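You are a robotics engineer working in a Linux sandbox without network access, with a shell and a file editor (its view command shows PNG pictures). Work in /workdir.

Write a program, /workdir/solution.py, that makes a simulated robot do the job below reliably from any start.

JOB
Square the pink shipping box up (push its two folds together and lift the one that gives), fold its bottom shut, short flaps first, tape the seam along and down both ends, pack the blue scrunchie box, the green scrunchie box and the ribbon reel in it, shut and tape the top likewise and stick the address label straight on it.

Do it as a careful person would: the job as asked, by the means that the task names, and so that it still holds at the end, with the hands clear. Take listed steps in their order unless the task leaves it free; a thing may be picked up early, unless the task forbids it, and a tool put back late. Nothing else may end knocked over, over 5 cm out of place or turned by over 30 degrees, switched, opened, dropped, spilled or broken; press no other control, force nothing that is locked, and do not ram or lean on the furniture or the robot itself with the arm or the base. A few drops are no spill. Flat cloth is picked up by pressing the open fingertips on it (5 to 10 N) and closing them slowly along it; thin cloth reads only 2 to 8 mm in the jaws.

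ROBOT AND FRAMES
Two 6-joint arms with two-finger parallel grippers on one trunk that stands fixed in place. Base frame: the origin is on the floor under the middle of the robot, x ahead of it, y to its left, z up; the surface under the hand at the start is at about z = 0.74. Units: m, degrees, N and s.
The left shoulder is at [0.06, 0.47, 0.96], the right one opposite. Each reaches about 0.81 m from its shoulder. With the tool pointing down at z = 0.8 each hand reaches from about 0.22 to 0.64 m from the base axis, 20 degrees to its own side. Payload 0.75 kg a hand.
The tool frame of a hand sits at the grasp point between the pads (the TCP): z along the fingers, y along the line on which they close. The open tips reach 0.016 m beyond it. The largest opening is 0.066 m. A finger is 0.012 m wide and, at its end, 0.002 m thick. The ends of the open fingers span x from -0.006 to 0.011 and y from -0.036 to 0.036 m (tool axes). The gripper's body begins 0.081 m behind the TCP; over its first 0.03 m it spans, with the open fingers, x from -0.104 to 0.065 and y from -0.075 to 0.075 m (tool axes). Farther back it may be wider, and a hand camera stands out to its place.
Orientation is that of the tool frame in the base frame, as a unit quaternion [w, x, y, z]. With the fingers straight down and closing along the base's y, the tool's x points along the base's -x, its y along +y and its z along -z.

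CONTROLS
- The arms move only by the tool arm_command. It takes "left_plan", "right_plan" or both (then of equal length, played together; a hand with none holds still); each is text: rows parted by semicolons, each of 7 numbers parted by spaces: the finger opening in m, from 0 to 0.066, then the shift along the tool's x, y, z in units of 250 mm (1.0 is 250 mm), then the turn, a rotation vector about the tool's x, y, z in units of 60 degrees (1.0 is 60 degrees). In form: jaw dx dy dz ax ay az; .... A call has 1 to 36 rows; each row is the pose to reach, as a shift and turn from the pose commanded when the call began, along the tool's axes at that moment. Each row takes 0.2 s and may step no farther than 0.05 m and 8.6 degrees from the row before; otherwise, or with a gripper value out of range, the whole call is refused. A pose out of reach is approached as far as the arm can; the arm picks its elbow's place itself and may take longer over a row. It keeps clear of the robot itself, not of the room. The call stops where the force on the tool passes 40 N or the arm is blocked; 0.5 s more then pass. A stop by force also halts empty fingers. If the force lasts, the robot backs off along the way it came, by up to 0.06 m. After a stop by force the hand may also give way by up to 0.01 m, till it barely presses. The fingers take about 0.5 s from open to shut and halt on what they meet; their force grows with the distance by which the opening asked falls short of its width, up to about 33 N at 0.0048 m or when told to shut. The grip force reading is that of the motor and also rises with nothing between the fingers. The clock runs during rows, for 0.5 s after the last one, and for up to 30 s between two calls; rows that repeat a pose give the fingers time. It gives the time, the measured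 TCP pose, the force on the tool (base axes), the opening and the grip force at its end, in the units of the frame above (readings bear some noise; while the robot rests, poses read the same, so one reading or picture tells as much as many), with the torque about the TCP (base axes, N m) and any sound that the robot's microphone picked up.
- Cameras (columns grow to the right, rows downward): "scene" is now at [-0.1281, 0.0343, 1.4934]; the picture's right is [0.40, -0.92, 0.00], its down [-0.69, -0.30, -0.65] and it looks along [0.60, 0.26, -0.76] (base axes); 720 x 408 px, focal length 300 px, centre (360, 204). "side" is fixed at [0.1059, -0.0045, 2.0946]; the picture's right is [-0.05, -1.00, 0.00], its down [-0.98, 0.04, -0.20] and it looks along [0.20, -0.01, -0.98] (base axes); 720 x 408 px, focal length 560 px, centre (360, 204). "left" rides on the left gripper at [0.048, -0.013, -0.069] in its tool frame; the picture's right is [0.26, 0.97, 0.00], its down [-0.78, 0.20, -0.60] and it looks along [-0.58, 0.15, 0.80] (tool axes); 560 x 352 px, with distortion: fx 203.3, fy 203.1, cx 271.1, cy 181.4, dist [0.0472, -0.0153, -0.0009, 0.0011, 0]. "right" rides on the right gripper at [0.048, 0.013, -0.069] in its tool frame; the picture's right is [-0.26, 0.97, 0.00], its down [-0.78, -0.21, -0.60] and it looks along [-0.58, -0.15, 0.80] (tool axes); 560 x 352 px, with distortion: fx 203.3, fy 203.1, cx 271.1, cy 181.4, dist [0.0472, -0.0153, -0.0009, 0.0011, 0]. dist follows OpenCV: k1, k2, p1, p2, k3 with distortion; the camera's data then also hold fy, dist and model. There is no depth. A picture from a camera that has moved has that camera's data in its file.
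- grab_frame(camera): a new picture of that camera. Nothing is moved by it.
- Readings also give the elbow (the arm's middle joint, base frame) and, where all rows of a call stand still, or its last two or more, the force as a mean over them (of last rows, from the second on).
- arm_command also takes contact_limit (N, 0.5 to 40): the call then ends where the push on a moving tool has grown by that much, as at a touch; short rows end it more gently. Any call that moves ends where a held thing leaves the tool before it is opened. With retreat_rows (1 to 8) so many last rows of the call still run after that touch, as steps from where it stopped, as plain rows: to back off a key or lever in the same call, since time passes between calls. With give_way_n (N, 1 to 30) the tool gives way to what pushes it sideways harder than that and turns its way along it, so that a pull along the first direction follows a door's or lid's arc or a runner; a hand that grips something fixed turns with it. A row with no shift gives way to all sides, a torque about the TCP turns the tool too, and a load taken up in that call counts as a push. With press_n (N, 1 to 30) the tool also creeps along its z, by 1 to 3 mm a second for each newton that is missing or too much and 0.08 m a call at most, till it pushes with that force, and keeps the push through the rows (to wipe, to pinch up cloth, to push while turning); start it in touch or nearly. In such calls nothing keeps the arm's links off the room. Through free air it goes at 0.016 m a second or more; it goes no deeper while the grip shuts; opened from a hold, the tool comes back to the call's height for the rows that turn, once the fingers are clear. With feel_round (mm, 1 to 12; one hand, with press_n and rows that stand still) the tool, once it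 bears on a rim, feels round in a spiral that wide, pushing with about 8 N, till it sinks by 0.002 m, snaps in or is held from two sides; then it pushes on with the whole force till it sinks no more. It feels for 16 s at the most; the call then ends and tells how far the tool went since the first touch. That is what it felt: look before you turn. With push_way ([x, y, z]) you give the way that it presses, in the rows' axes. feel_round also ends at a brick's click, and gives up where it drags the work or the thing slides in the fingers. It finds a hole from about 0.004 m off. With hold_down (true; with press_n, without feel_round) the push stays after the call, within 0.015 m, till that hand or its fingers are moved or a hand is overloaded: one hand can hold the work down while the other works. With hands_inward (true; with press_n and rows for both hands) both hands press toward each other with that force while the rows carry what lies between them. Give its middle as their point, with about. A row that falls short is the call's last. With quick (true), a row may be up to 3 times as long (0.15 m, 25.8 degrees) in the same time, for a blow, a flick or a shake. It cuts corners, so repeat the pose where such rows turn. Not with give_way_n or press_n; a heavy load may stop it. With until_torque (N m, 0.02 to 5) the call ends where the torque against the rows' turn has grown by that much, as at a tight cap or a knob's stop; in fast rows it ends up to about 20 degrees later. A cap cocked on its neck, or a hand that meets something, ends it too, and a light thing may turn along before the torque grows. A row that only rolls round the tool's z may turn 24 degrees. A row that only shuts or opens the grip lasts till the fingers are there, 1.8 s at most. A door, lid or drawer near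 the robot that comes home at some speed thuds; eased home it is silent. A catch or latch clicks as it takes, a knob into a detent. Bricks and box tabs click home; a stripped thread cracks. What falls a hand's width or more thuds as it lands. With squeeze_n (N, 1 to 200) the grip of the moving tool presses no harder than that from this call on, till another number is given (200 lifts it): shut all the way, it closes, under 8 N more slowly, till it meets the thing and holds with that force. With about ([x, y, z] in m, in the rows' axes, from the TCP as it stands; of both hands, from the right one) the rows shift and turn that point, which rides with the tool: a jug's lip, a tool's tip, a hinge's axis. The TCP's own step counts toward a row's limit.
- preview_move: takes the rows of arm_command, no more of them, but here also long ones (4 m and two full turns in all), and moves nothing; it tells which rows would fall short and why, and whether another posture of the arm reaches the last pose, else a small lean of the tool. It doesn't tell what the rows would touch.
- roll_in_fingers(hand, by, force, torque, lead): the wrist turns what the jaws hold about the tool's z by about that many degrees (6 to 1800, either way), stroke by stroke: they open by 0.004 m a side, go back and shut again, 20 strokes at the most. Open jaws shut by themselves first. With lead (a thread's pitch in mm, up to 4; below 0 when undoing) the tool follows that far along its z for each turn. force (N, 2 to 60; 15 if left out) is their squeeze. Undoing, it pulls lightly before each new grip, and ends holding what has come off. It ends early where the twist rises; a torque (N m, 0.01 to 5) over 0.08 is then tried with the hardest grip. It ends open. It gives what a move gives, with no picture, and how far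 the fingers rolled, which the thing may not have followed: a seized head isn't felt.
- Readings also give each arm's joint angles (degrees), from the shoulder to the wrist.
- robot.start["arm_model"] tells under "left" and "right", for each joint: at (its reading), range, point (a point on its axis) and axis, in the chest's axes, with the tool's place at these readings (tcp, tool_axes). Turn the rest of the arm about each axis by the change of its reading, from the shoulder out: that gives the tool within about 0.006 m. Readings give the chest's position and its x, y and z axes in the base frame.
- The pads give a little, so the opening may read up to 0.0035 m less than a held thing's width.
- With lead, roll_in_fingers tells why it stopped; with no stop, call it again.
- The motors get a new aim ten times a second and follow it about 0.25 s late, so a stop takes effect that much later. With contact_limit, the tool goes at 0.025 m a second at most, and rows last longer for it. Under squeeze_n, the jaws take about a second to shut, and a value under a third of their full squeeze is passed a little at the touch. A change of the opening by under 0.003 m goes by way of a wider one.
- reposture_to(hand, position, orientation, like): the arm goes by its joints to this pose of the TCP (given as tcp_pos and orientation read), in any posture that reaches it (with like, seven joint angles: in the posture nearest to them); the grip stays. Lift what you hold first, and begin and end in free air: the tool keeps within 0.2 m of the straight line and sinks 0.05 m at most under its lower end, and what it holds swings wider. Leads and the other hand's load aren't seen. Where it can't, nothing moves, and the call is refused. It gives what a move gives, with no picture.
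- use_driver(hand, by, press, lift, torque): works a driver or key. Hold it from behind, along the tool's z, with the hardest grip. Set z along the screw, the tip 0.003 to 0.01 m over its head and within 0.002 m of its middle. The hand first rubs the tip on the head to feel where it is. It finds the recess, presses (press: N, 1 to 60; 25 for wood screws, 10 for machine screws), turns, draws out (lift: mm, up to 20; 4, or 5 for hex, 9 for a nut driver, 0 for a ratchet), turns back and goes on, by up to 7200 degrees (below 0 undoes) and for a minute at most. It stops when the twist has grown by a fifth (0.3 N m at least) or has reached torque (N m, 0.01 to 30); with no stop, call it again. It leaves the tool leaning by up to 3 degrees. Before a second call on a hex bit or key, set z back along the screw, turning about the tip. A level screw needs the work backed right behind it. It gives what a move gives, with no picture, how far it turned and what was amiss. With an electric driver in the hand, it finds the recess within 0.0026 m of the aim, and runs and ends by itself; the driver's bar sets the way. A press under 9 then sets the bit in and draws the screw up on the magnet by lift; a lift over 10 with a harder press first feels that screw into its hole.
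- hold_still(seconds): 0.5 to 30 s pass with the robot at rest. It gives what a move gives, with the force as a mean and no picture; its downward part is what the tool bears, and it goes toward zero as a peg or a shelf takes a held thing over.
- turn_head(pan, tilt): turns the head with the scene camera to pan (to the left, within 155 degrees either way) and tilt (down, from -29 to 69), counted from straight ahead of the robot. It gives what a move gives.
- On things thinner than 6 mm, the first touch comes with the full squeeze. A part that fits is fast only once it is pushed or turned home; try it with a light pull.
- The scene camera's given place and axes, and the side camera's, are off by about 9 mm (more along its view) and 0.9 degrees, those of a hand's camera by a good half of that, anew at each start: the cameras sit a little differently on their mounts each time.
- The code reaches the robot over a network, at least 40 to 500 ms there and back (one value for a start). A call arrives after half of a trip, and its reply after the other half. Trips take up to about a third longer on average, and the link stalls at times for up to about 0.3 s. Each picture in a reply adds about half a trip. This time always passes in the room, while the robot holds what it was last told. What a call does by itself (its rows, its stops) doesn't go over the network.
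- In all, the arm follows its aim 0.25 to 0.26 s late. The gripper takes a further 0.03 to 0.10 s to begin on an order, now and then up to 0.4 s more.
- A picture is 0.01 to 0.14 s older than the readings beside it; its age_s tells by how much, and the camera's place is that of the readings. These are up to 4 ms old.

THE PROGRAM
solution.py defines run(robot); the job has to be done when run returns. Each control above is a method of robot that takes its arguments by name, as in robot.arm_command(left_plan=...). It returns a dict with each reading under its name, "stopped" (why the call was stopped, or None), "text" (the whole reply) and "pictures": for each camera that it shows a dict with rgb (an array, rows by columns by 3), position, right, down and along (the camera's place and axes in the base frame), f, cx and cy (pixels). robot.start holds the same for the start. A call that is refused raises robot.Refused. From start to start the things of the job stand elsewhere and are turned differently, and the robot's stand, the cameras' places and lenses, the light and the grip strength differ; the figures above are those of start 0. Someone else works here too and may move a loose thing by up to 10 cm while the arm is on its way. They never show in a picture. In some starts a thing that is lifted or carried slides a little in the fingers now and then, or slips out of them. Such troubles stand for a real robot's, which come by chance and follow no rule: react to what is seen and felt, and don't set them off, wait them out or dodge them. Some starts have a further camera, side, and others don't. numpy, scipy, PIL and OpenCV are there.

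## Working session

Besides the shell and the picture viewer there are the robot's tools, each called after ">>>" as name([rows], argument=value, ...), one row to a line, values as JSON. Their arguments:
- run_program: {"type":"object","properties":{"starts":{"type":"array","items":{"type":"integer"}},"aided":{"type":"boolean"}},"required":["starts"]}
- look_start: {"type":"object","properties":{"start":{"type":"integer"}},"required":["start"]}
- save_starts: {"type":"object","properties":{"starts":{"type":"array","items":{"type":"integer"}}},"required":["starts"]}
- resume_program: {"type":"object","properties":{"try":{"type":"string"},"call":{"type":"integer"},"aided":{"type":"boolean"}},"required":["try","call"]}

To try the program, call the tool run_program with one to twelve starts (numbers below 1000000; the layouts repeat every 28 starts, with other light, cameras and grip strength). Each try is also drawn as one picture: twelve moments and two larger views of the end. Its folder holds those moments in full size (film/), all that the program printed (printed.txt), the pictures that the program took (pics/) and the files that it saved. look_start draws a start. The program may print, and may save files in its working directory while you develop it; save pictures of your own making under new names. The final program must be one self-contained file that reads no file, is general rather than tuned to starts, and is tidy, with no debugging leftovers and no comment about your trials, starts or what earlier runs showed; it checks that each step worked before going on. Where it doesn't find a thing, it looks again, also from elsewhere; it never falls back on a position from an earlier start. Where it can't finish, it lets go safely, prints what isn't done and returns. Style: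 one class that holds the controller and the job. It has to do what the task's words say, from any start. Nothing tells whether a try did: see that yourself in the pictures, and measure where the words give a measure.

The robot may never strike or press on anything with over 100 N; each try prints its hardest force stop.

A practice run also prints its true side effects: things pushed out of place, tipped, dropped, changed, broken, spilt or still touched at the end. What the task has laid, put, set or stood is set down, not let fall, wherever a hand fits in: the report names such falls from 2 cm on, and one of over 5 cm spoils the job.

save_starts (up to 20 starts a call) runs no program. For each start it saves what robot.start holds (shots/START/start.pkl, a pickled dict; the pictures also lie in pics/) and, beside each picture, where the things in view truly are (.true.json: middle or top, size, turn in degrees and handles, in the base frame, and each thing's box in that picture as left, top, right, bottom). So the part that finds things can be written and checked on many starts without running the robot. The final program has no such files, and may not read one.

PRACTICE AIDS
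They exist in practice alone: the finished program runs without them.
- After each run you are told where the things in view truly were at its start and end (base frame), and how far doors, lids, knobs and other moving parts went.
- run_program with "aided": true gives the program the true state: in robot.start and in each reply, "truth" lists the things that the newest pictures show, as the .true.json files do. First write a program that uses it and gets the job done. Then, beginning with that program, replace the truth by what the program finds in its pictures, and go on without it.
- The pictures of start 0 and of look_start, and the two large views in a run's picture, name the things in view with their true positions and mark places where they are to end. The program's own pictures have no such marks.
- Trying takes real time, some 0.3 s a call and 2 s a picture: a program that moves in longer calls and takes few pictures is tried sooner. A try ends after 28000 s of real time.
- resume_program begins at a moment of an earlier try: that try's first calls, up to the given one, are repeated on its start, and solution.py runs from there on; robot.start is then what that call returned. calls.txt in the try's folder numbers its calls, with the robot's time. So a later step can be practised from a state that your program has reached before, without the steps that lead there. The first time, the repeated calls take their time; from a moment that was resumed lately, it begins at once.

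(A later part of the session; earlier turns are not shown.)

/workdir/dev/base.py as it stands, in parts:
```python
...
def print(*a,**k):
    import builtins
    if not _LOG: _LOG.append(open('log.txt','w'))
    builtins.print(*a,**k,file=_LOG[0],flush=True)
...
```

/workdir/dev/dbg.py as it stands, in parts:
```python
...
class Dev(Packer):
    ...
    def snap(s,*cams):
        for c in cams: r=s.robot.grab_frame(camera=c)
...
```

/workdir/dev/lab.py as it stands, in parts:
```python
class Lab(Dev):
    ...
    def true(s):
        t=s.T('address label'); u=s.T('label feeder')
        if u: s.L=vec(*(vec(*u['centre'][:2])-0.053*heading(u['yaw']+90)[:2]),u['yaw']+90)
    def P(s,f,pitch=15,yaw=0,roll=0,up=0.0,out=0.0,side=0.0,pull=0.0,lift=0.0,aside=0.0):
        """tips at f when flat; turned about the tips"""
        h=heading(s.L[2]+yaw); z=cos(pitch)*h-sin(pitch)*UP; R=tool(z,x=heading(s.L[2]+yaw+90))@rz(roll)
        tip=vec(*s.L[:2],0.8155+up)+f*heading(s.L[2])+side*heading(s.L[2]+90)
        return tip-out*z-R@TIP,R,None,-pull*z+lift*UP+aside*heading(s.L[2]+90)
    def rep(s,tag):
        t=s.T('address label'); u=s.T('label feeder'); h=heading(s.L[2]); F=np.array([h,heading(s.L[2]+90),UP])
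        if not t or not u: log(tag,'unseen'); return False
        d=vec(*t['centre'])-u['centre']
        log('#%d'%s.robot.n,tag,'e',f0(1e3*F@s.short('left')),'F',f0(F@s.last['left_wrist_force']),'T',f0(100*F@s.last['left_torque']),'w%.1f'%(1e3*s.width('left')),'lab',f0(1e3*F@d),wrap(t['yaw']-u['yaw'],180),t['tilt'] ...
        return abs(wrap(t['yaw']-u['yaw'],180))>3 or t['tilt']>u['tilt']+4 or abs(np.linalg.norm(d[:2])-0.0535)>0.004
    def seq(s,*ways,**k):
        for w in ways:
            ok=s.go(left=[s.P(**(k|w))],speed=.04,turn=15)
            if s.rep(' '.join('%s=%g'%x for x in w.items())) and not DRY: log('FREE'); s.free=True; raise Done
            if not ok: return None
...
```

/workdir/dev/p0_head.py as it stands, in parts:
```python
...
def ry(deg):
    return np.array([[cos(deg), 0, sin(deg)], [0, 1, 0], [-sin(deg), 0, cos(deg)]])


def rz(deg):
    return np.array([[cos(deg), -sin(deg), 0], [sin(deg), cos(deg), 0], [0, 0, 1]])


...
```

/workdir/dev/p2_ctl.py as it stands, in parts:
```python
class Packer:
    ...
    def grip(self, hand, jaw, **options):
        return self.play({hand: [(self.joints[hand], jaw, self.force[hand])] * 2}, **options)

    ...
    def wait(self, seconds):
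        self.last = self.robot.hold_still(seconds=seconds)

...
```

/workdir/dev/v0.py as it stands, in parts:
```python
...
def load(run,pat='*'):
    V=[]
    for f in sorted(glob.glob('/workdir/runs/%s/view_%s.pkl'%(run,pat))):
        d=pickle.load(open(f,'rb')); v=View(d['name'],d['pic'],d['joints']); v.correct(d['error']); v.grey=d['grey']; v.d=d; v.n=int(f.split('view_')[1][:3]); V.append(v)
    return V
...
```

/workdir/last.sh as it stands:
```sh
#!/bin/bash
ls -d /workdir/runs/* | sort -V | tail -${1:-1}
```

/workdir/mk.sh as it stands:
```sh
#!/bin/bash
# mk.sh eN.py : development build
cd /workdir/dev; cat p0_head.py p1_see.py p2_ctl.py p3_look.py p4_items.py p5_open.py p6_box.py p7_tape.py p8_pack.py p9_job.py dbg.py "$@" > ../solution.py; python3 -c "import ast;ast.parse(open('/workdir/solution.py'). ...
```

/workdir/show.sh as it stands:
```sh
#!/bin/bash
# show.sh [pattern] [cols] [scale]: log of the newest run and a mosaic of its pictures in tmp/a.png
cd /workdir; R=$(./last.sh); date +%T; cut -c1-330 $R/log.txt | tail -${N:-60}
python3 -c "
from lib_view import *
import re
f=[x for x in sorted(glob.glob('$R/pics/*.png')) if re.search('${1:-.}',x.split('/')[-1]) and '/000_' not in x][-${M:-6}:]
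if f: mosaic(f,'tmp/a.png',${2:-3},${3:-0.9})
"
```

>>> resume_program(try="069_start20", call=47, aided=true)

```text
start 20: the program ran to its end; ended at 135 s after 6 calls; force stops 1, the hardest at 40 N; side effects: order label is still touched; picture: runs/072_start20/film.png
truly, at the start (base frame, m): pink shipping box middle [0.353, -0.116, 0.742], turned -65.0 degrees; scrunchie box middle [0.513, 0.283, 0.757], turned 178.0 degrees; pink shipping box inside top [0.315, -0.134, 0.818], turned -65.0 degrees; scrunchie box middle [0.328, 0.097, 0.757], turned 159.0 degrees; ribbon reel middle [0.3, 0.257, 0.753], turned -58.0 degrees; address label middle [0.489, 0.17, 0.816], turned -93.0 degrees; pink shipping box left bottom flap middle [0.265, -0.123, 0.748], turned to 0.0 degrees (shut 90.0, open 0.0); label feeder middle [0.542, 0.167, 0.777], turned -93.0 degrees; pink shipping box left wall middle [0.34, -0.089, 0.748], turned to 2.0 degrees (shut 90.0, open 0.0); pink shipping box front bottom flap middle [0.275, -0.152, 0.742], turned to 0.0 degrees (shut 90.0, open 0.0); pink shipping box left top flap middle [0.415, -0.054, 0.748], turned to 0.0 degrees (shut 90.0, open 0.0); pink shipping box front top flap middle [0.431, -0.079, 0.742], turned to 0.0 degrees (shut 90.0, open 0.0); pink shipping box back bottom flap middle [0.338, -0.288, 0.751], turned to 0.0 degrees (shut 90.0, open 0.0); pink shipping box back wall middle [0.416, -0.252, 0.751], turned to 178.0 degrees (shut 90.0, open 0.0); pink shipping box back top flap middle [0.495, -0.215, 0.751], turned to 0.0 degrees (shut 90.0, open 0.0)
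truly, at the end (base frame, m): scrunchie box middle [0.513, 0.283, 0.757], turned 178.0 degrees; pink shipping box inside top [0.315, -0.134, 0.818], turned -65.0 degrees; scrunchie box middle [0.328, 0.097, 0.757], turned 159.0 degrees; ribbon reel middle [0.3, 0.257, 0.753], turned -58.0 degrees; address label middle [0.489, 0.17, 0.818], turned -93.0 degrees; label feeder middle [0.542, 0.167, 0.777], turned -93.0 degrees; pink shipping box left top flap middle [0.415, -0.054, 0.748], turned to 0.0 degrees (shut 90.0, open 0.0); pink shipping box front top flap middle [0.431, -0.079, 0.742], turned to 0.0 degrees (shut 90.0, open 0.0); pink shipping box left wall middle [0.34, -0.089, 0.748], turned to 2.0 degrees (shut 90.0, open 0.0); tissue paper pack middle [0.757, 0.217, 0.754], turned -94.0 degrees; red tape gun middle [0.398, -0.442, 0.769], turned 15.0 degrees; pink shipping box left bottom flap middle [0.265, -0.123, 0.748], turned to 0.0 degrees (shut 90.0, open 0.0); pink shipping box back bottom flap middle [0.338, -0.288, 0.751], turned to 0.0 degrees (shut 90.0, open 0.0); shipping box leaflet middle [0.682, -0.131, 0.873], turned -89.0 degrees; desk lamp switch middle [0.723, 0.433, 0.882], slid to -0.0 (shut 0.0, open 0.002); pink shipping box front bottom flap middle [0.275, -0.152, 0.742], turned to 0.0 degrees (shut 90.0, open 0.0)
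truly, parts that move: pink shipping box left bottom flap turns from 90 (shut) to 0 (open) degrees: 0 at the start, 0 to 0 on the way, 0 at the end; pink shipping box left wall turns from 90 (shut) to 0 (open) degrees: 2 at the start, 2 to 2 on the way, 2 at the end; pink shipping box front bottom flap turns from 90 (shut) to 0 (open) degrees: 0 at the start, 0 to 0 on the way, 0 at the end; pink shipping box left top flap turns from 90 (shut) to 0 (open) degrees: 0 at the start, 0 to 0 on the way, 0 at the end; pink shipping box front top flap turns from 90 (shut) to 0 (open) degrees: 0 at the start, 0 to 0 on the way, 0 at the end; pink shipping box back bottom flap turns from 90 (shut) to 0 (open) degrees: 0 at the start, 0 to 0 on the way, 0 at the end; pink shipping box back wall turns from 90 (shut) to 0 (open) degrees: 178 at the start, 178 to 178 on the way, 178 at the end; pink shipping box back top flap turns from 90 (shut) to 0 (open) degrees: 0 at the start, 0 to 0 on the way, 0 at the end
```

```bash
cd /workdir; cat $(./last.sh)/log.txt | cut -c1-170; python3 - <<'E'
import json,glob
d=json.load(open(glob.glob('/workdir/shots/20/pics/*scene.true.json')[0]))
for t in (d if isinstance(d,list) else d.get('things') or d.values()):
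    if isinstance(t,dict) and 'label' in t.get('name',''): print(t)
E
```

```text
#48 f=-0.014 e [1 -1 1] F [-6 5 5] T [-3 -21 13] w20.0 lab [-53 0 39] 0.0 0 fd [0.542, 0.167, 0.777] -93.0 0
#49 shut e [1 -1 -0] F [-7 5 5] T [14 -8 -3] w0.0 lab [-53 0 41] 0.0 0 fd [0.542, 0.167, 0.777] -93.0 0
#50 up=-0.01 e [1 -1 10] F [-11 5 2] T [28 -28 -16] w0.0 lab [-53 0 42] 0.0 0 fd [0.542, 0.167, 0.777] -93.0 0
#51 up=-0.016 e [2 -1 15] F [-25 15 25] T [33 5 -2] w0.0 lab [-53 0 41] 0.0 0 fd [0.542, 0.167, 0.777] -93.0 0
#52 t134 l [0.461 0.167 0.820] e [0.0 -0.0 -0.0] [0.0 0.0 0.0] F [-3 -1 2] w0.0 q [53 39 116 -117 61 67]
   #52 >> stopped in row 1 (left hand): the force on the tool passed its limit at 40 N (the readings are from after the stop); the commanded pose is now the measured one
#52 up=-0.02 e [0 -0 -0] F [-3 -1 2] T [13 11 0] w0.0 lab [-53 0 41] 0.0 0 fd [0.542, 0.167, 0.777] -93.0 0
{'name': 'address label', 'centre': [0.489, 0.17, 0.816], 'size': [0.076, 0.06, 0.0], 'yaw': -93.0, 'tilt': 0, 'foot_top_z': [0.815, 0.816], 'box': [307, 132, 336, 149]}
{'name': 'label feeder', 'centre': [0.542, 0.167, 0.777], 'size': [0.12, 0.118, 0.075], 'yaw': -93.0, 'tilt': 0, 'foot_top_z': [0.74, 0.815], 'box': [303, 115, 348, 158]}
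```

```bash
cd /workdir/dev; cat > e46.py <<'E'
CK=('069_start20','a')
def trial(s):
    s.true(); s.seq(dict(f=-.045),dict(f=-.012),side=.0127); s.grip('left',0); s.rep('shut')
    s.seq(*[dict(yaw=a) for a in (-3,-6,-10,-15,-20,-10,0,5,0)],f=-.012,side=.0127)
    s.grip('left',.02); s.true(); s.seq(dict(f=-.05),dict(out=.045,yaw=-45,f=-.013,side=0),dict(yaw=-45,f=-.013,side=0),pitch=18); s.grip('left',0); s.rep('shut')
    s.seq(*[dict(yaw=a) for a in (-42,-39,-35,-30,-25,-35,-45,-50,-55)],f=-.013,pitch=18)
    s.snap('left')
E
../mk.sh lab.py e46.py; W=0.002 python3 dry.py 20 069_start20 a; grep -a "TIGHT" ../tmp/dry/log.txt | grep -av label | head -5
```

```text
JOINT JUMP left [  34.   29.  137. -178.   58.   90.] [ 32.  28. 137.  -5. -58. -88.]
dry ok, t 29
```

```bash
cd /workdir/dev; sed -i 's/yaw=-45/yaw=-40/g; s/(-42,-39,-35,-30,-25,-35,-45,-50,-55)/(-37,-34,-30,-25,-20,-30,-40,-44)/' e46.py; ../mk.sh lab.py e46.py; W=0.002 python3 dry.py 20 069_start20 a; grep -a "TIGHT" ../tmp/dry/log.txt | grep -av label | head -5
```

```text
JOINT JUMP left [  36.   28.  137. -175.   62.   90.] [ 33.  28. 138.  -0. -58. -89.]
dry ok, t 28
```

>>> resume_program(try="069_start20", call=47, aided=true)

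```text
start 20: the program ran to its end; ended at 139 s after 9 calls; force stops 0; side effects: order label is still touched; picture: runs/073_start20/film.png
truly, at the start (base frame, m): pink shipping box middle [0.353, -0.116, 0.742], turned -65.0 degrees; scrunchie box middle [0.513, 0.283, 0.757], turned 178.0 degrees; pink shipping box inside top [0.315, -0.134, 0.818], turned -65.0 degrees; scrunchie box middle [0.328, 0.097, 0.757], turned 159.0 degrees; ribbon reel middle [0.3, 0.257, 0.753], turned -58.0 degrees; address label middle [0.489, 0.17, 0.816], turned -93.0 degrees; pink shipping box left bottom flap middle [0.265, -0.123, 0.748], turned to 0.0 degrees (shut 90.0, open 0.0); label feeder middle [0.542, 0.167, 0.777], turned -93.0 degrees; pink shipping box left wall middle [0.34, -0.089, 0.748], turned to 2.0 degrees (shut 90.0, open 0.0); pink shipping box front bottom flap middle [0.275, -0.152, 0.742], turned to 0.0 degrees (shut 90.0, open 0.0); pink shipping box left top flap middle [0.415, -0.054, 0.748], turned to 0.0 degrees (shut 90.0, open 0.0); pink shipping box front top flap middle [0.431, -0.079, 0.742], turned to 0.0 degrees (shut 90.0, open 0.0); pink shipping box back bottom flap middle [0.338, -0.288, 0.751], turned to 0.0 degrees (shut 90.0, open 0.0); pink shipping box back wall middle [0.416, -0.252, 0.751], turned to 178.0 degrees (shut 90.0, open 0.0); pink shipping box back top flap middle [0.495, -0.215, 0.751], turned to 0.0 degrees (shut 90.0, open 0.0)
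truly, at the end (base frame, m): scrunchie box middle [0.513, 0.283, 0.757], turned 178.0 degrees; pink shipping box inside top [0.315, -0.134, 0.818], turned -65.0 degrees; scrunchie box middle [0.328, 0.097, 0.757], turned 159.0 degrees; ribbon reel middle [0.3, 0.257, 0.753], turned -58.0 degrees; address label middle [0.487, 0.171, 0.819], turned -98.0 degrees; label feeder middle [0.542, 0.167, 0.777], turned -93.0 degrees; pink shipping box left top flap middle [0.415, -0.054, 0.748], turned to 0.0 degrees (shut 90.0, open 0.0); pink shipping box front top flap middle [0.431, -0.079, 0.742], turned to 0.0 degrees (shut 90.0, open 0.0); tissue paper pack middle [0.757, 0.217, 0.754], turned -94.0 degrees; pink shipping box left wall middle [0.34, -0.089, 0.748], turned to 2.0 degrees (shut 90.0, open 0.0); red tape gun middle [0.398, -0.442, 0.769], turned 15.0 degrees; pink shipping box back bottom flap middle [0.338, -0.288, 0.751], turned to 0.0 degrees (shut 90.0, open 0.0); desk lamp switch middle [0.723, 0.433, 0.882], slid to -0.0 (shut 0.0, open 0.002); pink shipping box left bottom flap middle [0.265, -0.123, 0.748], turned to 0.0 degrees (shut 90.0, open 0.0); shipping box leaflet middle [0.682, -0.131, 0.873], turned -89.0 degrees; pink shipping box front bottom flap middle [0.275, -0.152, 0.742], turned to 0.0 degrees (shut 90.0, open 0.0)
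truly, parts that move: pink shipping box left bottom flap turns from 90 (shut) to 0 (open) degrees: 0 at the start, 0 to 0 on the way, 0 at the end; pink shipping box left wall turns from 90 (shut) to 0 (open) degrees: 2 at the start, 2 to 2 on the way, 2 at the end; pink shipping box front bottom flap turns from 90 (shut) to 0 (open) degrees: 0 at the start, 0 to 0 on the way, 0 at the end; pink shipping box left top flap turns from 90 (shut) to 0 (open) degrees: 0 at the start, 0 to 0 on the way, 0 at the end; pink shipping box front top flap turns from 90 (shut) to 0 (open) degrees: 0 at the start, 0 to 0 on the way, 0 at the end; pink shipping box back bottom flap turns from 90 (shut) to 0 (open) degrees: 0 at the start, 0 to 0 on the way, 0 at the end; pink shipping box back wall turns from 90 (shut) to 0 (open) degrees: 178 at the start, 178 to 178 on the way, 178 at the end; pink shipping box back top flap turns from 90 (shut) to 0 (open) degrees: 0 at the start, 0 to 0 on the way, 0 at the end
```

```bash
cd /workdir; cat $(./last.sh)/log.txt | cut -c1-170
```

```text
#48 f=-0.045 e [-0 0 -1] F [1 -3 4] T [-3 20 -9] w20.0 lab [-53 0 39] 0.0 0 fd [0.542, 0.167, 0.777] -93.0 0
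#49 f=-0.012 e [1 -1 0] F [-6 5 5] T [3 -16 13] w20.0 lab [-53 0 39] 0.0 0 fd [0.542, 0.167, 0.777] -93.0 0
#50 shut e [1 -1 -1] F [-7 4 7] T [3 26 -8] w0.2 lab [-53 0 41] 0.0 0 fd [0.542, 0.167, 0.777] -93.0 0
#51 yaw=-3 e [1 -0 -1] F [10 -10 -13] T [4 -16 27] w0.2 lab [-53 0 41] 0.0 0 fd [0.542, 0.167, 0.777] -93.0 0
#52 yaw=-6 e [1 -1 -1] F [12 -10 -14] T [-4 -23 30] w0.2 lab [-53 0 41] 0.0 0 fd [0.542, 0.167, 0.777] -93.0 0
#53 yaw=-10 e [1 -1 -1] F [14 -12 -16] T [-2 -22 23] w0.2 lab [-53 0 41] 0.0 0 fd [0.542, 0.167, 0.777] -93.0 0
#54 yaw=-15 e [1 -1 -1] F [12 -11 -14] T [-7 -13 24] w0.2 lab [-53 0 42] 0.0 0 fd [0.542, 0.167, 0.777] -93.0 0
#55 yaw=-20 e [0 0 1] F [5 -5 -8] T [5 24 -1] w0.2 lab [-55 1 42] -5.0 11 fd [0.542, 0.167, 0.777] -93.0 0
FREE
```

```bash
cd /workdir/dev; cat > e46.py <<'E'
CK=('069_start20','a')
def trial(s):
    s.true(); s.seq(dict(f=-.045),dict(f=-.012),side=.0127); s.grip('left',0); s.rep('shut')
    s.seq(*[dict(yaw=a) for a in (-3,-6,-10,-15)],f=-.012,side=.0127); s.snap('left')
    s.seq(*[dict(yaw=a) for a in (-15.5,-16,-16.5,-17,-17.5,-18,-18.5,-19,-19.5,-20,-21,-22,-24,-26,-28,-30)],f=-.012,side=.0127)
    s.snap('left')
E
../mk.sh lab.py e46.py
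```

```text
(no output)
```

>>> resume_program(try="069_start20", call=47, aided=true)

```text
start 20: the program ran to its end; ended at 139 s after 10 calls; force stops 0; side effects: order label is still touched; picture: runs/074_start20/film.png
truly, at the start (base frame, m): pink shipping box middle [0.353, -0.116, 0.742], turned -65.0 degrees; scrunchie box middle [0.513, 0.283, 0.757], turned 178.0 degrees; pink shipping box inside top [0.315, -0.134, 0.818], turned -65.0 degrees; scrunchie box middle [0.328, 0.097, 0.757], turned 159.0 degrees; ribbon reel middle [0.3, 0.257, 0.753], turned -58.0 degrees; address label middle [0.489, 0.17, 0.816], turned -93.0 degrees; pink shipping box left bottom flap middle [0.265, -0.123, 0.748], turned to 0.0 degrees (shut 90.0, open 0.0); label feeder middle [0.542, 0.167, 0.777], turned -93.0 degrees; pink shipping box left wall middle [0.34, -0.089, 0.748], turned to 2.0 degrees (shut 90.0, open 0.0); pink shipping box front bottom flap middle [0.275, -0.152, 0.742], turned to 0.0 degrees (shut 90.0, open 0.0); pink shipping box left top flap middle [0.415, -0.054, 0.748], turned to 0.0 degrees (shut 90.0, open 0.0); pink shipping box front top flap middle [0.431, -0.079, 0.742], turned to 0.0 degrees (shut 90.0, open 0.0); pink shipping box back bottom flap middle [0.338, -0.288, 0.751], turned to 0.0 degrees (shut 90.0, open 0.0); pink shipping box back wall middle [0.416, -0.252, 0.751], turned to 178.0 degrees (shut 90.0, open 0.0); pink shipping box back top flap middle [0.495, -0.215, 0.751], turned to 0.0 degrees (shut 90.0, open 0.0)
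truly, at the end (base frame, m): scrunchie box middle [0.513, 0.283, 0.757], turned 178.0 degrees; pink shipping box inside top [0.315, -0.134, 0.818], turned -65.0 degrees; scrunchie box middle [0.328, 0.097, 0.757], turned 159.0 degrees; ribbon reel middle [0.3, 0.257, 0.753], turned -58.0 degrees; address label middle [0.487, 0.173, 0.818], turned -95.0 degrees; label feeder middle [0.542, 0.167, 0.777], turned -94.0 degrees; pink shipping box left top flap middle [0.415, -0.054, 0.748], turned to 0.0 degrees (shut 90.0, open 0.0); pink shipping box front top flap middle [0.431, -0.079, 0.742], turned to 0.0 degrees (shut 90.0, open 0.0); tissue paper pack middle [0.757, 0.217, 0.754], turned -94.0 degrees; pink shipping box left wall middle [0.34, -0.089, 0.748], turned to 2.0 degrees (shut 90.0, open 0.0); red tape gun middle [0.398, -0.442, 0.769], turned 15.0 degrees; pink shipping box back bottom flap middle [0.338, -0.288, 0.751], turned to 0.0 degrees (shut 90.0, open 0.0); desk lamp switch middle [0.723, 0.433, 0.882], slid to -0.0 (shut 0.0, open 0.002); pink shipping box left bottom flap middle [0.265, -0.123, 0.748], turned to 0.0 degrees (shut 90.0, open 0.0); shipping box leaflet middle [0.682, -0.131, 0.873], turned -89.0 degrees; pink shipping box front bottom flap middle [0.275, -0.152, 0.742], turned to 0.0 degrees (shut 90.0, open 0.0)
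truly, parts that move: pink shipping box left bottom flap turns from 90 (shut) to 0 (open) degrees: 0 at the start, 0 to 0 on the way, 0 at the end; pink shipping box left wall turns from 90 (shut) to 0 (open) degrees: 2 at the start, 2 to 2 on the way, 2 at the end; pink shipping box front bottom flap turns from 90 (shut) to 0 (open) degrees: 0 at the start, 0 to 0 on the way, 0 at the end; pink shipping box left top flap turns from 90 (shut) to 0 (open) degrees: 0 at the start, 0 to 0 on the way, 0 at the end; pink shipping box front top flap turns from 90 (shut) to 0 (open) degrees: 0 at the start, 0 to 0 on the way, 0 at the end; pink shipping box back bottom flap turns from 90 (shut) to 0 (open) degrees: 0 at the start, 0 to 0 on the way, 0 at the end; pink shipping box back wall turns from 90 (shut) to 0 (open) degrees: 178 at the start, 178 to 178 on the way, 178 at the end; pink shipping box back top flap turns from 90 (shut) to 0 (open) degrees: 0 at the start, 0 to 0 on the way, 0 at the end
```

```bash
cd /workdir; M=2 N=18 ./show.sh left 2 1.3 | cut -c1-130
```

```text
20:25:11
#48 f=-0.045 e [-1 0 -1] F [1 -3 3] T [-4 22 -3] w20.0 lab [-53 0 39] 0.0 0 fd [0.542, 0.167, 0.777] -93.0 0
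#49 f=-0.012 e [1 -1 0] F [-6 5 5] T [3 -15 13] w20.0 lab [-53 0 39] 0.0 0 fd [0.542, 0.167, 0.777] -93.0 0
#50 shut e [2 -1 -1] F [-7 2 7] T [1 30 8] w0.2 lab [-53 0 41] 0.0 0 fd [0.542, 0.167, 0.777] -93.0 0
#51 yaw=-3 e [1 -1 -1] F [12 -11 -14] T [5 -22 24] w0.2 lab [-53 0 41] 0.0 0 fd [0.542, 0.167, 0.777] -93.0 0
#52 yaw=-6 e [1 -1 -1] F [12 -11 -15] T [-4 -22 29] w0.2 lab [-53 0 41] 0.0 0 fd [0.542, 0.167, 0.777] -93.0 0
#53 yaw=-10 e [1 -1 -1] F [14 -12 -14] T [-1 6 16] w0.2 lab [-53 0 41] 0.0 0 fd [0.542, 0.167, 0.777] -94.0 0
#54 yaw=-15 e [1 -1 -1] F [12 -11 -15] T [-8 -7 24] w0.2 lab [-53 0 42] 0.0 0 fd [0.542, 0.167, 0.777] -94.0 0
#56 yaw=-15.5 e [-1 1 -1] F [4 -5 -10] T [3 14 5] w0.2 lab [-55 3 40] -1.0 12 fd [0.542, 0.167, 0.777] -94.0 0
FREE
```

View /workdir/tmp/a.png

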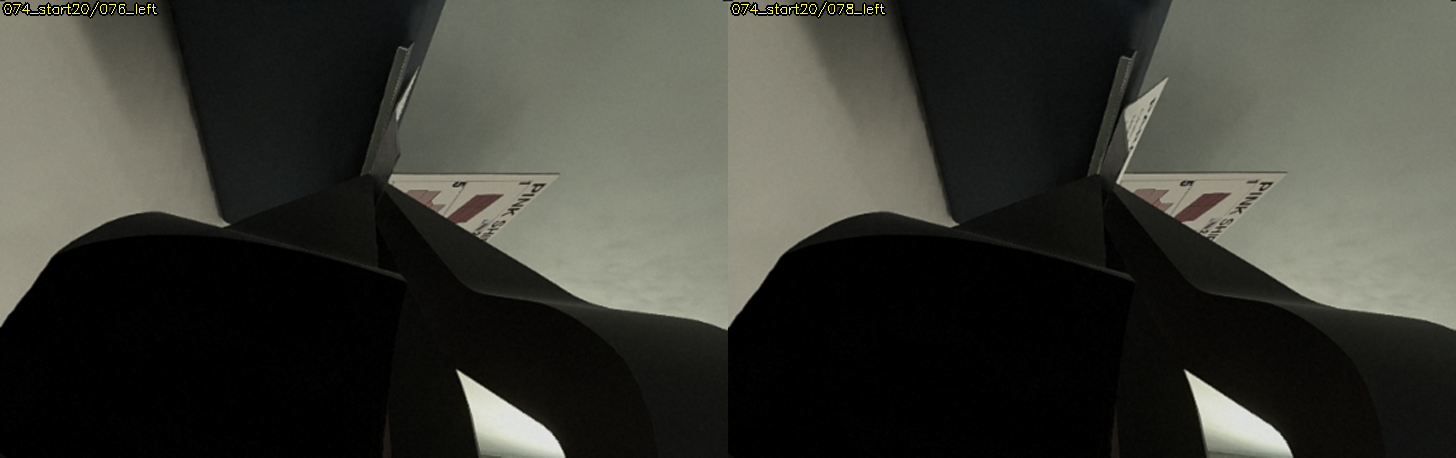

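```bash
cd /workdir/dev; python3 - <<'E'
s=open('lab.py').read()
s=s.replace("lift=0.0,aside=0.0):","lift=0.0,aside=0.0,swing=0):").replace("@rz(roll)\n","@rz(roll)@ry(swing)\n")
open('lab.py','w').write(s)
E
cat > e46.py <<'E'
CK=('069_start20','a')
def trial(s):
    s.true(); s.seq(dict(f=-.014)); s.grip('left',0); s.rep('shut')
    s.seq(*[dict(lift=a,pull=b) for a,b in ((-15,0),(-20,10),(-24,18),(-28,24),(-30,30),(-15,10),(0,0))],f=-.014)
    s.true()
    s.seq(*[dict(swing=a,pitch=45,f=-.0128,up=.003) for a in (0,10,20,30,40,20,0,-10,-20,-30,-40,-20,0)])
    s.snap('left')
E
../mk.sh lab.py e46.py; W=0.002 python3 dry.py 20 069_start20 a; grep -a "TIGHT" ../tmp/dry/log.txt | grep -av label | head -5
```

```text
JOINT JUMP left [  34.   24.  121. -179.   15.  114.] [ 33.  25. 122. -10. -17. -56.]
dry ok, t 31
```

>>> resume_program(try="069_start20", call=47, aided=true)

```text
start 20: the program ran to its end; ended at 166 s after 23 calls; force stops 0; side effects: order label is still touched; picture: runs/075_start20/film.png
truly, at the start (base frame, m): pink shipping box middle [0.353, -0.116, 0.742], turned -65.0 degrees; scrunchie box middle [0.513, 0.283, 0.757], turned 178.0 degrees; pink shipping box inside top [0.315, -0.134, 0.818], turned -65.0 degrees; scrunchie box middle [0.328, 0.097, 0.757], turned 159.0 degrees; ribbon reel middle [0.3, 0.257, 0.753], turned -58.0 degrees; address label middle [0.489, 0.17, 0.816], turned -93.0 degrees; pink shipping box left bottom flap middle [0.265, -0.123, 0.748], turned to 0.0 degrees (shut 90.0, open 0.0); label feeder middle [0.542, 0.167, 0.777], turned -93.0 degrees; pink shipping box left wall middle [0.34, -0.089, 0.748], turned to 2.0 degrees (shut 90.0, open 0.0); pink shipping box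 front bottom flap middle [0.275, -0.152, 0.742], turned to 0.0 degrees (shut 90.0, open 0.0); pink shipping box left top flap middle [0.415, -0.054, 0.748], turned to 0.0 degrees (shut 90.0, open 0.0); pink shipping box front top flap middle [0.431, -0.079, 0.742], turned to 0.0 degrees (shut 90.0, open 0.0); pink shipping box back bottom flap middle [0.338, -0.288, 0.751], turned to 0.0 degrees (shut 90.0, open 0.0); pink shipping box back wall middle [0.416, -0.252, 0.751], turned to 178.0 degrees (shut 90.0, open 0.0); pink shipping box back top flap middle [0.495, -0.215, 0.751], turned to 0.0 degrees (shut 90.0, open 0.0)
truly, at the end (base frame, m): scrunchie box middle [0.513, 0.283, 0.757], turned 178.0 degrees; pink shipping box inside top [0.315, -0.134, 0.818], turned -65.0 degrees; scrunchie box middle [0.328, 0.097, 0.757], turned 159.0 degrees; ribbon reel middle [0.3, 0.257, 0.753], turned -58.0 degrees; address label middle [0.476, 0.157, 0.823], turned -88.0 degrees; label feeder middle [0.529, 0.159, 0.777], turned -88.0 degrees; pink shipping box left top flap middle [0.415, -0.054, 0.748], turned to 0.0 degrees (shut 90.0, open 0.0); pink shipping box front top flap middle [0.431, -0.079, 0.742], turned to 0.0 degrees (shut 90.0, open 0.0); pink shipping box left wall middle [0.34, -0.089, 0.748], turned to 2.0 degrees (shut 90.0, open 0.0); tissue paper pack middle [0.757, 0.217, 0.754], turned -94.0 degrees; pink shipping box left bottom flap middle [0.265, -0.123, 0.748], turned to 0.0 degrees (shut 90.0, open 0.0); red tape gun middle [0.398, -0.442, 0.769], turned 15.0 degrees; shipping box leaflet middle [0.682, -0.131, 0.873], turned -89.0 degrees; pink shipping box back bottom flap middle [0.338, -0.288, 0.751], turned to 0.0 degrees (shut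 90.0, open 0.0); pink shipping box front bottom flap middle [0.275, -0.152, 0.742], turned to 0.0 degrees (shut 90.0, open 0.0); pink shipping box back top flap middle [0.495, -0.215, 0.751], turned to 0.0 degrees (shut 90.0, open 0.0)
truly, parts that move: pink shipping box left bottom flap turns from 90 (shut) to 0 (open) degrees: 0 at the start, 0 to 0 on the way, 0 at the end; pink shipping box left wall turns from 90 (shut) to 0 (open) degrees: 2 at the start, 2 to 2 on the way, 2 at the end; pink shipping box front bottom flap turns from 90 (shut) to 0 (open) degrees: 0 at the start, 0 to 0 on the way, 0 at the end; pink shipping box left top flap turns from 90 (shut) to 0 (open) degrees: 0 at the start, 0 to 0 on the way, 0 at the end; pink shipping box front top flap turns from 90 (shut) to 0 (open) degrees: 0 at the start, 0 to 0 on the way, 0 at the end; pink shipping box back bottom flap turns from 90 (shut) to 0 (open) degrees: 0 at the start, 0 to 0 on the way, 0 at the end; pink shipping box back wall turns from 90 (shut) to 0 (open) degrees: 178 at the start, 178 to 178 on the way, 178 at the end; pink shipping box back top flap turns from 90 (shut) to 0 (open) degrees: 0 at the start, 0 to 0 on the way, 0 at the end
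```

```bash
cd /workdir; cat $(./last.sh)/log.txt | cut -c1-170 | sed 's/ pitch=45 f=-0.0128 up=0.003//'
```

```text
#48 f=-0.014 e [1 -1 1] F [-6 5 5] T [-3 -21 13] w20.0 lab [-53 0 39] 0.0 0 fd [0.542, 0.167, 0.777] -93.0 0
#49 shut e [1 -1 -0] F [-7 5 5] T [14 -8 -3] w0.0 lab [-53 0 41] 0.0 0 fd [0.542, 0.167, 0.777] -93.0 0
#50 lift=-15 pull=0 e [1 -1 -1] F [-9 7 19] T [17 -58 20] w0.0 lab [-53 0 41] 0.0 0 fd [0.542, 0.167, 0.777] -93.0 0
#51 lift=-20 pull=10 e [1 -1 -1] F [-5 6 20] T [29 -52 28] w0.0 lab [-53 0 41] 0.0 0 fd [0.542, 0.167, 0.777] -93.0 0
#52 lift=-24 pull=18 e [1 -1 -1] F [-1 9 23] T [32 -56 4] w0.0 lab [-53 0 41] 0.0 0 fd [0.542, 0.167, 0.777] -93.0 0
#53 lift=-28 pull=24 e [1 -1 -1] F [6 10 22] T [27 -99 12] w0.2 lab [-53 0 41] 0.0 0 fd [0.542, 0.167, 0.777] -93.0 0
#54 lift=-30 pull=30 e [1 -1 -0] F [8 11 25] T [25 -67 -13] w0.2 lab [-53 0 41] 0.0 0 fd [0.542, 0.167, 0.777] -93.0 0
#55 lift=-15 pull=10 e [1 -1 -0] F [-3 7 19] T [17 -5 13] w0.0 lab [-53 0 41] 0.0 0 fd [0.542, 0.167, 0.777] -93.0 0
#56 lift=0 pull=0 e [1 -1 -0] F [-7 1 5] T [16 27 12] w0.0 lab [-53 0 41] 0.0 0 fd [0.542, 0.167, 0.777] -93.0 0
#57 swing=0 e [1 -1 -1] F [3 -4 -9] T [38 -9 2] w0.0 lab [-53 0 46] 0.0 0 fd [0.542, 0.167, 0.777] -93.0 0
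#58 swing=10 e [0 1 -0] F [-5 10 4] T [-10 -2 -44] w0.0 lab [-53 0 45] 0.0 0 fd [0.542, 0.167, 0.777] -93.0 0
#59 swing=20 e [0 1 1] F [-7 11 5] T [-12 1 -38] w0.0 lab [-53 0 45] 0.0 0 fd [0.542, 0.167, 0.777] -93.0 0
#60 swing=30 e [-0 2 1] F [-8 14 5] T [-6 -6 -43] w0.0 lab [-53 0 45] 0.0 0 fd [0.542, 0.167, 0.777] -93.0 0
#61 swing=40 e [-1 2 1] F [-10 15 6] T [-9 -3 -36] w0.0 lab [-53 0 45] 0.0 0 fd [0.542, 0.167, 0.777] -93.0 0
#62 swing=20 e [1 1 -0] F [7 -11 -4] T [40 10 14] w0.0 lab [-53 0 45] 0.0 0 fd [0.542, 0.167, 0.777] -93.0 0
#63 swing=0 e [1 -1 -1] F [13 -12 -9] T [40 -12 19] w0.0 lab [-53 0 45] 0.0 0 fd [0.542, 0.167, 0.777] -93.0 0
#64 swing=-10 e [0 -1 -1] F [14 -12 -11] T [31 -18 19] w0.0 lab [-53 0 46] 0.0 0 fd [0.542, 0.167, 0.777] -93.0 0
#65 swing=-20 e [0 -2 -0] F [13 -10 -10] T [26 -21 3] w0.0 lab [-53 0 46] 0.0 0 fd [0.542, 0.167, 0.777] -94.0 0
   #66 >> left hand out of reach, approached as far as the arm can: row 3 (row 3: joint 4 at its end (1 is at the shoulder); short by 0.006 m and 3.0 degrees)
#66 swing=-30 e [-1 -3 1] F [14 -11 0] T [-29 -61 -24] w0.0 lab [-53 1 46] 0.0 0 fd [0.541, 0.167, 0.777] -94.0 0
   #67 >> left hand out of reach, approached as far as the arm can: row 2 (row 2: joint 4 at its end (1 is at the shoulder); short by 0.004 m and 5.0 degrees)
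#67 swing=-40 e [-2 -6 1] F [16 -11 2] T [-19 -45 -34] w0.0 lab [-53 1 46] 0.0 0 fd [0.541, 0.167, 0.777] -94.0 0
#68 swing=-20 e [-13 -17 1] F [-11 11 -1] T [-33 24 -25] w0.0 lab [-53 -4 46] 0.0 0 fd [0.528, 0.161, 0.777] -89.0 0
#69 swing=0 e [-9 -19 -1] F [-22 17 16] T [-24 2 -3] w0.0 lab [-53 -5 46] 0.0 0 fd [0.529, 0.159, 0.777] -88.0 0
```

```bash
cd /workdir/dev; cat > e46.py <<'E'
CK=('069_start20','a')
def trial(s):
    s.true(); s.seq(dict(f=-.0075)); s.grip('left',0); s.rep('shut')
    s.seq(*[dict(pitch=a) for a in (25,35,50,30,15)],f=-.0075)
    s.grip('left',.02); s.true(); s.seq(dict(f=-.014,side=.0127)); s.grip('left',0); s.rep('shut')
    s.seq(*[dict(roll=a) for a in (10,20,0,-10,-20,0)],f=-.014,side=.0127)
    s.seq(*[dict(swing=a,pitch=30,up=.001) for a in (0,10,20,30,15,0,-10,-20,0,20,0,-20)],f=-.0137,side=.0127)
    s.snap('left')
E
../mk.sh lab.py e46.py; W=0.002 python3 dry.py 20 069_start20 a; grep -a "TIGHT" ../tmp/dry/log.txt | grep -av label | head -5
```

```text
dry ok, t 40
```

>>> resume_program(try="069_start20", call=47, aided=true)

```text
start 20: the program ran to its end; ended at 150 s after 14 calls; force stops 0; side effects: order label is still touched; picture: runs/076_start20/film.png
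truly, at the start (base frame, m): pink shipping box middle [0.353, -0.116, 0.742], turned -65.0 degrees; scrunchie box middle [0.513, 0.283, 0.757], turned 178.0 degrees; pink shipping box inside top [0.315, -0.134, 0.818], turned -65.0 degrees; scrunchie box middle [0.328, 0.097, 0.757], turned 159.0 degrees; ribbon reel middle [0.3, 0.257, 0.753], turned -58.0 degrees; address label middle [0.489, 0.17, 0.816], turned -93.0 degrees; pink shipping box left bottom flap middle [0.265, -0.123, 0.748], turned to 0.0 degrees (shut 90.0, open 0.0); label feeder middle [0.542, 0.167, 0.777], turned -93.0 degrees; pink shipping box left wall middle [0.34, -0.089, 0.748], turned to 2.0 degrees (shut 90.0, open 0.0); pink shipping box front bottom flap middle [0.275, -0.152, 0.742], turned to 0.0 degrees (shut 90.0, open 0.0); pink shipping box left top flap middle [0.415, -0.054, 0.748], turned to 0.0 degrees (shut 90.0, open 0.0); pink shipping box front top flap middle [0.431, -0.079, 0.742], turned to 0.0 degrees (shut 90.0, open 0.0); pink shipping box back bottom flap middle [0.338, -0.288, 0.751], turned to 0.0 degrees (shut 90.0, open 0.0); pink shipping box back wall middle [0.416, -0.252, 0.751], turned to 178.0 degrees (shut 90.0, open 0.0); pink shipping box back top flap middle [0.495, -0.215, 0.751], turned to 0.0 degrees (shut 90.0, open 0.0)
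truly, at the end (base frame, m): scrunchie box middle [0.513, 0.283, 0.757], turned 178.0 degrees; pink shipping box inside top [0.315, -0.134, 0.818], turned -65.0 degrees; scrunchie box middle [0.328, 0.097, 0.757], turned 159.0 degrees; ribbon reel middle [0.3, 0.257, 0.753], turned -58.0 degrees; address label middle [0.482, 0.174, 0.825], turned -92.0 degrees; label feeder middle [0.542, 0.167, 0.777], turned -93.0 degrees; pink shipping box left top flap middle [0.415, -0.054, 0.748], turned to 0.0 degrees (shut 90.0, open 0.0); pink shipping box front top flap middle [0.431, -0.079, 0.742], turned to 0.0 degrees (shut 90.0, open 0.0); tissue paper pack middle [0.757, 0.217, 0.754], turned -94.0 degrees; pink shipping box left wall middle [0.34, -0.089, 0.748], turned to 2.0 degrees (shut 90.0, open 0.0); red tape gun middle [0.398, -0.442, 0.769], turned 15.0 degrees; pink shipping box back bottom flap middle [0.338, -0.288, 0.751], turned to 0.0 degrees (shut 90.0, open 0.0); desk lamp switch middle [0.723, 0.433, 0.882], slid to -0.0 (shut 0.0, open 0.002); pink shipping box left bottom flap middle [0.265, -0.123, 0.748], turned to 0.0 degrees (shut 90.0, open 0.0); shipping box leaflet middle [0.682, -0.131, 0.873], turned -89.0 degrees; pink shipping box front bottom flap middle [0.275, -0.152, 0.742], turned to 0.0 degrees (shut 90.0, open 0.0)
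truly, parts that move: pink shipping box left bottom flap turns from 90 (shut) to 0 (open) degrees: 0 at the start, 0 to 0 on the way, 0 at the end; pink shipping box left wall turns from 90 (shut) to 0 (open) degrees: 2 at the start, 2 to 2 on the way, 2 at the end; pink shipping box front bottom flap turns from 90 (shut) to 0 (open) degrees: 0 at the start, 0 to 0 on the way, 0 at the end; pink shipping box left top flap turns from 90 (shut) to 0 (open) degrees: 0 at the start, 0 to 0 on the way, 0 at the end; pink shipping box front top flap turns from 90 (shut) to 0 (open) degrees: 0 at the start, 0 to 0 on the way, 0 at the end; pink shipping box back bottom flap turns from 90 (shut) to 0 (open) degrees: 0 at the start, 0 to 0 on the way, 0 at the end; pink shipping box back wall turns from 90 (shut) to 0 (open) degrees: 178 at the start, 178 to 178 on the way, 178 at the end; pink shipping box back top flap turns from 90 (shut) to 0 (open) degrees: 0 at the start, 0 to 0 on the way, 0 at the end
```

```bash
cd /workdir; cat $(./last.sh)/log.txt | cut -c1-170 | sed 's/ pitch=30 up=0.001//'
```

```text
#48 f=-0.0075 e [1 -1 1] F [-6 5 5] T [-2 -21 14] w20.0 lab [-53 0 39] 0.0 0 fd [0.542, 0.167, 0.777] -93.0 0
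#49 shut e [1 -1 -2] F [-7 5 5] T [9 8 -22] w0.2 lab [-53 0 41] 0.0 0 fd [0.542, 0.167, 0.777] -93.0 0
#50 pitch=25 e [1 -1 -2] F [2 -2 -10] T [11 -22 -16] w0.2 lab [-53 0 43] 0.0 0 fd [0.542, 0.167, 0.777] -93.0 0
#51 pitch=35 e [0 -0 -2] F [2 -3 -10] T [17 -12 -10] w0.5 lab [-53 0 44] 0.0 0 fd [0.542, 0.167, 0.777] -93.0 0
#52 pitch=50 e [0 -0 -2] F [-0 -2 -7] T [26 -3 -4] w0.2 lab [-53 0 46] 0.0 0 fd [0.542, 0.167, 0.777] -93.0 0
#53 pitch=30 e [0 -1 -1] F [8 -4 0] T [-3 14 -27] w0.0 lab [-53 0 44] 0.0 0 fd [0.542, 0.167, 0.777] -93.0 0
#54 pitch=15 e [-0 -1 -2] F [3 1 4] T [10 20 11] w0.0 lab [-53 0 41] 0.0 0 fd [0.542, 0.167, 0.777] -93.0 0
#56 f=-0.014 side=0.0127 e [0 0 0] F [5 -6 -9] T [-2 22 -3] w20.0 lab [-53 0 38] 0.0 0 fd [0.542, 0.167, 0.777] -93.0 0
#57 shut e [0 1 -0] F [8 -8 -6] T [4 1 8] w0.2 lab [-53 0 41] 0.0 0 fd [0.542, 0.167, 0.777] -93.0 0
#58 roll=10 e [0 1 1] F [4 -3 -0] T [-14 15 11] w0.2 lab [-53 0 43] 0.0 0 fd [0.542, 0.167, 0.777] -93.0 0
#59 roll=20 e [1 0 1] F [2 -1 4] T [-23 18 5] w0.7 lab [-53 -1 45] 0.0 0 fd [0.542, 0.167, 0.777] -93.0 0
#60 roll=0 e [0 3 -1] F [2 -3 -3] T [-1 -21 12] w0.2 lab [-60 4 48] 1.0 53 fd [0.542, 0.167, 0.777] -93.0 0
FREE
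```

```bash
cd /workdir/dev; cat > e46.py <<'E'
CK=('069_start20','a')
def trial(s):
    k=dict(f=-.014,side=.0127)
    s.true(); s.seq(dict(f=-.045),{},side=.0127,f=-.014); s.grip('left',0); s.rep('shut')
    for i in range(3): s.wait(4); s.seq({},**k)
    s.seq(dict(up=.008),**k)
    for i in range(2): s.wait(4); s.seq(dict(up=.008),**k)
    s.seq(*[dict(roll=a) for a in (0,10,0,-10,0,20,0,-20,0,30,0,-30,0)],**k)
    s.snap('left')
E
../mk.sh lab.py e46.py; W=0.002 python3 dry.py 20 069_start20 a; grep -a "TIGHT" ../tmp/dry/log.txt | grep -av label | head -5
```

```text
dry ok, t 31
```

>>> resume_program(try="069_start20", call=47, aided=true)

```text
start 20: the program ran to its end; ended at 168 s after 18 calls; force stops 0; side effects: order label is still touched; picture: runs/077_start20/film.png
truly, at the start (base frame, m): pink shipping box middle [0.353, -0.116, 0.742], turned -65.0 degrees; scrunchie box middle [0.513, 0.283, 0.757], turned 178.0 degrees; pink shipping box inside top [0.315, -0.134, 0.818], turned -65.0 degrees; scrunchie box middle [0.328, 0.097, 0.757], turned 159.0 degrees; ribbon reel middle [0.3, 0.257, 0.753], turned -58.0 degrees; address label middle [0.489, 0.17, 0.816], turned -93.0 degrees; pink shipping box left bottom flap middle [0.265, -0.123, 0.748], turned to 0.0 degrees (shut 90.0, open 0.0); label feeder middle [0.542, 0.167, 0.777], turned -93.0 degrees; pink shipping box left wall middle [0.34, -0.089, 0.748], turned to 2.0 degrees (shut 90.0, open 0.0); pink shipping box front bottom flap middle [0.275, -0.152, 0.742], turned to 0.0 degrees (shut 90.0, open 0.0); pink shipping box left top flap middle [0.415, -0.054, 0.748], turned to 0.0 degrees (shut 90.0, open 0.0); pink shipping box front top flap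 middle [0.431, -0.079, 0.742], turned to 0.0 degrees (shut 90.0, open 0.0); pink shipping box back bottom flap middle [0.338, -0.288, 0.751], turned to 0.0 degrees (shut 90.0, open 0.0); pink shipping box back wall middle [0.416, -0.252, 0.751], turned to 178.0 degrees (shut 90.0, open 0.0); pink shipping box back top flap middle [0.495, -0.215, 0.751], turned to 0.0 degrees (shut 90.0, open 0.0)
truly, at the end (base frame, m): scrunchie box middle [0.513, 0.283, 0.757], turned 178.0 degrees; pink shipping box inside top [0.315, -0.134, 0.818], turned -65.0 degrees; scrunchie box middle [0.328, 0.097, 0.757], turned 159.0 degrees; ribbon reel middle [0.3, 0.257, 0.753], turned -58.0 degrees; address label middle [0.486, 0.172, 0.825], turned -95.0 degrees; label feeder middle [0.539, 0.169, 0.777], turned -95.0 degrees; pink shipping box left top flap middle [0.415, -0.054, 0.748], turned to 0.0 degrees (shut 90.0, open 0.0); pink shipping box front top flap middle [0.431, -0.079, 0.742], turned to 0.0 degrees (shut 90.0, open 0.0); pink shipping box left wall middle [0.34, -0.089, 0.748], turned to 2.0 degrees (shut 90.0, open 0.0); tissue paper pack middle [0.757, 0.217, 0.754], turned -94.0 degrees; red tape gun middle [0.398, -0.442, 0.769], turned 15.0 degrees; pink shipping box back bottom flap middle [0.338, -0.288, 0.751], turned to 0.0 degrees (shut 90.0, open 0.0); desk lamp switch middle [0.723, 0.433, 0.882], slid to -0.0 (shut 0.0, open 0.002); pink shipping box left bottom flap middle [0.265, -0.123, 0.748], turned to 0.0 degrees (shut 90.0, open 0.0); shipping box leaflet middle [0.682, -0.131, 0.873], turned -89.0 degrees; pink shipping box front bottom flap middle [0.275, -0.152, 0.742], turned to 0.0 degrees (shut 90.0, open 0.0)
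truly, parts that move: pink shipping box left bottom flap turns from 90 (shut) to 0 (open) degrees: 0 at the start, 0 to 0 on the way, 0 at the end; pink shipping box left wall turns from 90 (shut) to 0 (open) degrees: 2 at the start, 2 to 2 on the way, 2 at the end; pink shipping box front bottom flap turns from 90 (shut) to 0 (open) degrees: 0 at the start, 0 to 0 on the way, 0 at the end; pink shipping box left top flap turns from 90 (shut) to 0 (open) degrees: 0 at the start, 0 to 0 on the way, 0 at the end; pink shipping box front top flap turns from 90 (shut) to 0 (open) degrees: 0 at the start, 0 to 0 on the way, 0 at the end; pink shipping box back bottom flap turns from 90 (shut) to 0 (open) degrees: 0 at the start, 0 to 0 on the way, 0 at the end; pink shipping box back wall turns from 90 (shut) to 0 (open) degrees: 178 at the start, 178 to 178 on the way, 178 at the end; pink shipping box back top flap turns from 90 (shut) to 0 (open) degrees: 0 at the start, 0 to 0 on the way, 0 at the end
```

```bash
cd /workdir; cat $(./last.sh)/log.txt | cut -c1-170
```

```text
#48 f=-0.045 e [-1 0 -1] F [1 -3 3] T [-4 22 -3] w20.0 lab [-53 0 39] 0.0 0 fd [0.542, 0.167, 0.777] -93.0 0
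#49  e [1 -0 0] F [-6 5 5] T [3 -15 13] w20.0 lab [-53 0 39] 0.0 0 fd [0.542, 0.167, 0.777] -93.0 0
#50 shut e [2 -1 -1] F [-6 3 6] T [3 28 -2] w0.2 lab [-53 0 41] 0.0 0 fd [0.542, 0.167, 0.777] -93.0 0
#52  e [2 -1 -1] F [-6 2 6] T [-2 24 2] w0.2 lab [-53 0 41] 0.0 0 fd [0.542, 0.167, 0.777] -93.0 0
#54  e [2 -1 -1] F [-6 2 6] T [0 16 0] w0.2 lab [-53 0 41] 0.0 0 fd [0.542, 0.167, 0.777] -93.0 0
#56  e [2 -1 -1] F [-5 2 6] T [2 17 0] w0.2 lab [-53 0 41] 0.0 0 fd [0.542, 0.167, 0.777] -93.0 0
#57 up=0.008 e [0 0 -8] F [13 -13 -19] T [1 3 -6] w0.2 lab [-53 1 41] 0.0 0 fd [0.541, 0.167, 0.777] -94.0 0
#59 up=0.008 e [-1 2 -8] F [11 -9 -18] T [-1 -12 -13] w0.2 lab [-53 2 41] 0.0 0 fd [0.54, 0.168, 0.777] -95.0 0
#61 up=0.008 e [-1 3 -8] F [10 -7 -16] T [4 -6 -16] w0.2 lab [-53 2 41] 0.0 0 fd [0.539, 0.169, 0.777] -95.0 0
#62 roll=0 e [-1 3 -1] F [-17 12 10] T [7 24 -13] w0.2 lab [-53 2 41] 0.0 0 fd [0.539, 0.169, 0.777] -95.0 0
#63 roll=10 e [-1 3 -0] F [-16 10 8] T [-9 -11 8] w0.5 lab [-53 1 43] 0.0 0 fd [0.539, 0.169, 0.777] -95.0 0
#64 roll=0 e [1 -0 1] F [-3 2 -1] T [2 -22 4] w0.2 lab [-54 0 48] 0.0 41 fd [0.539, 0.169, 0.777] -95.0 0
FREE
```

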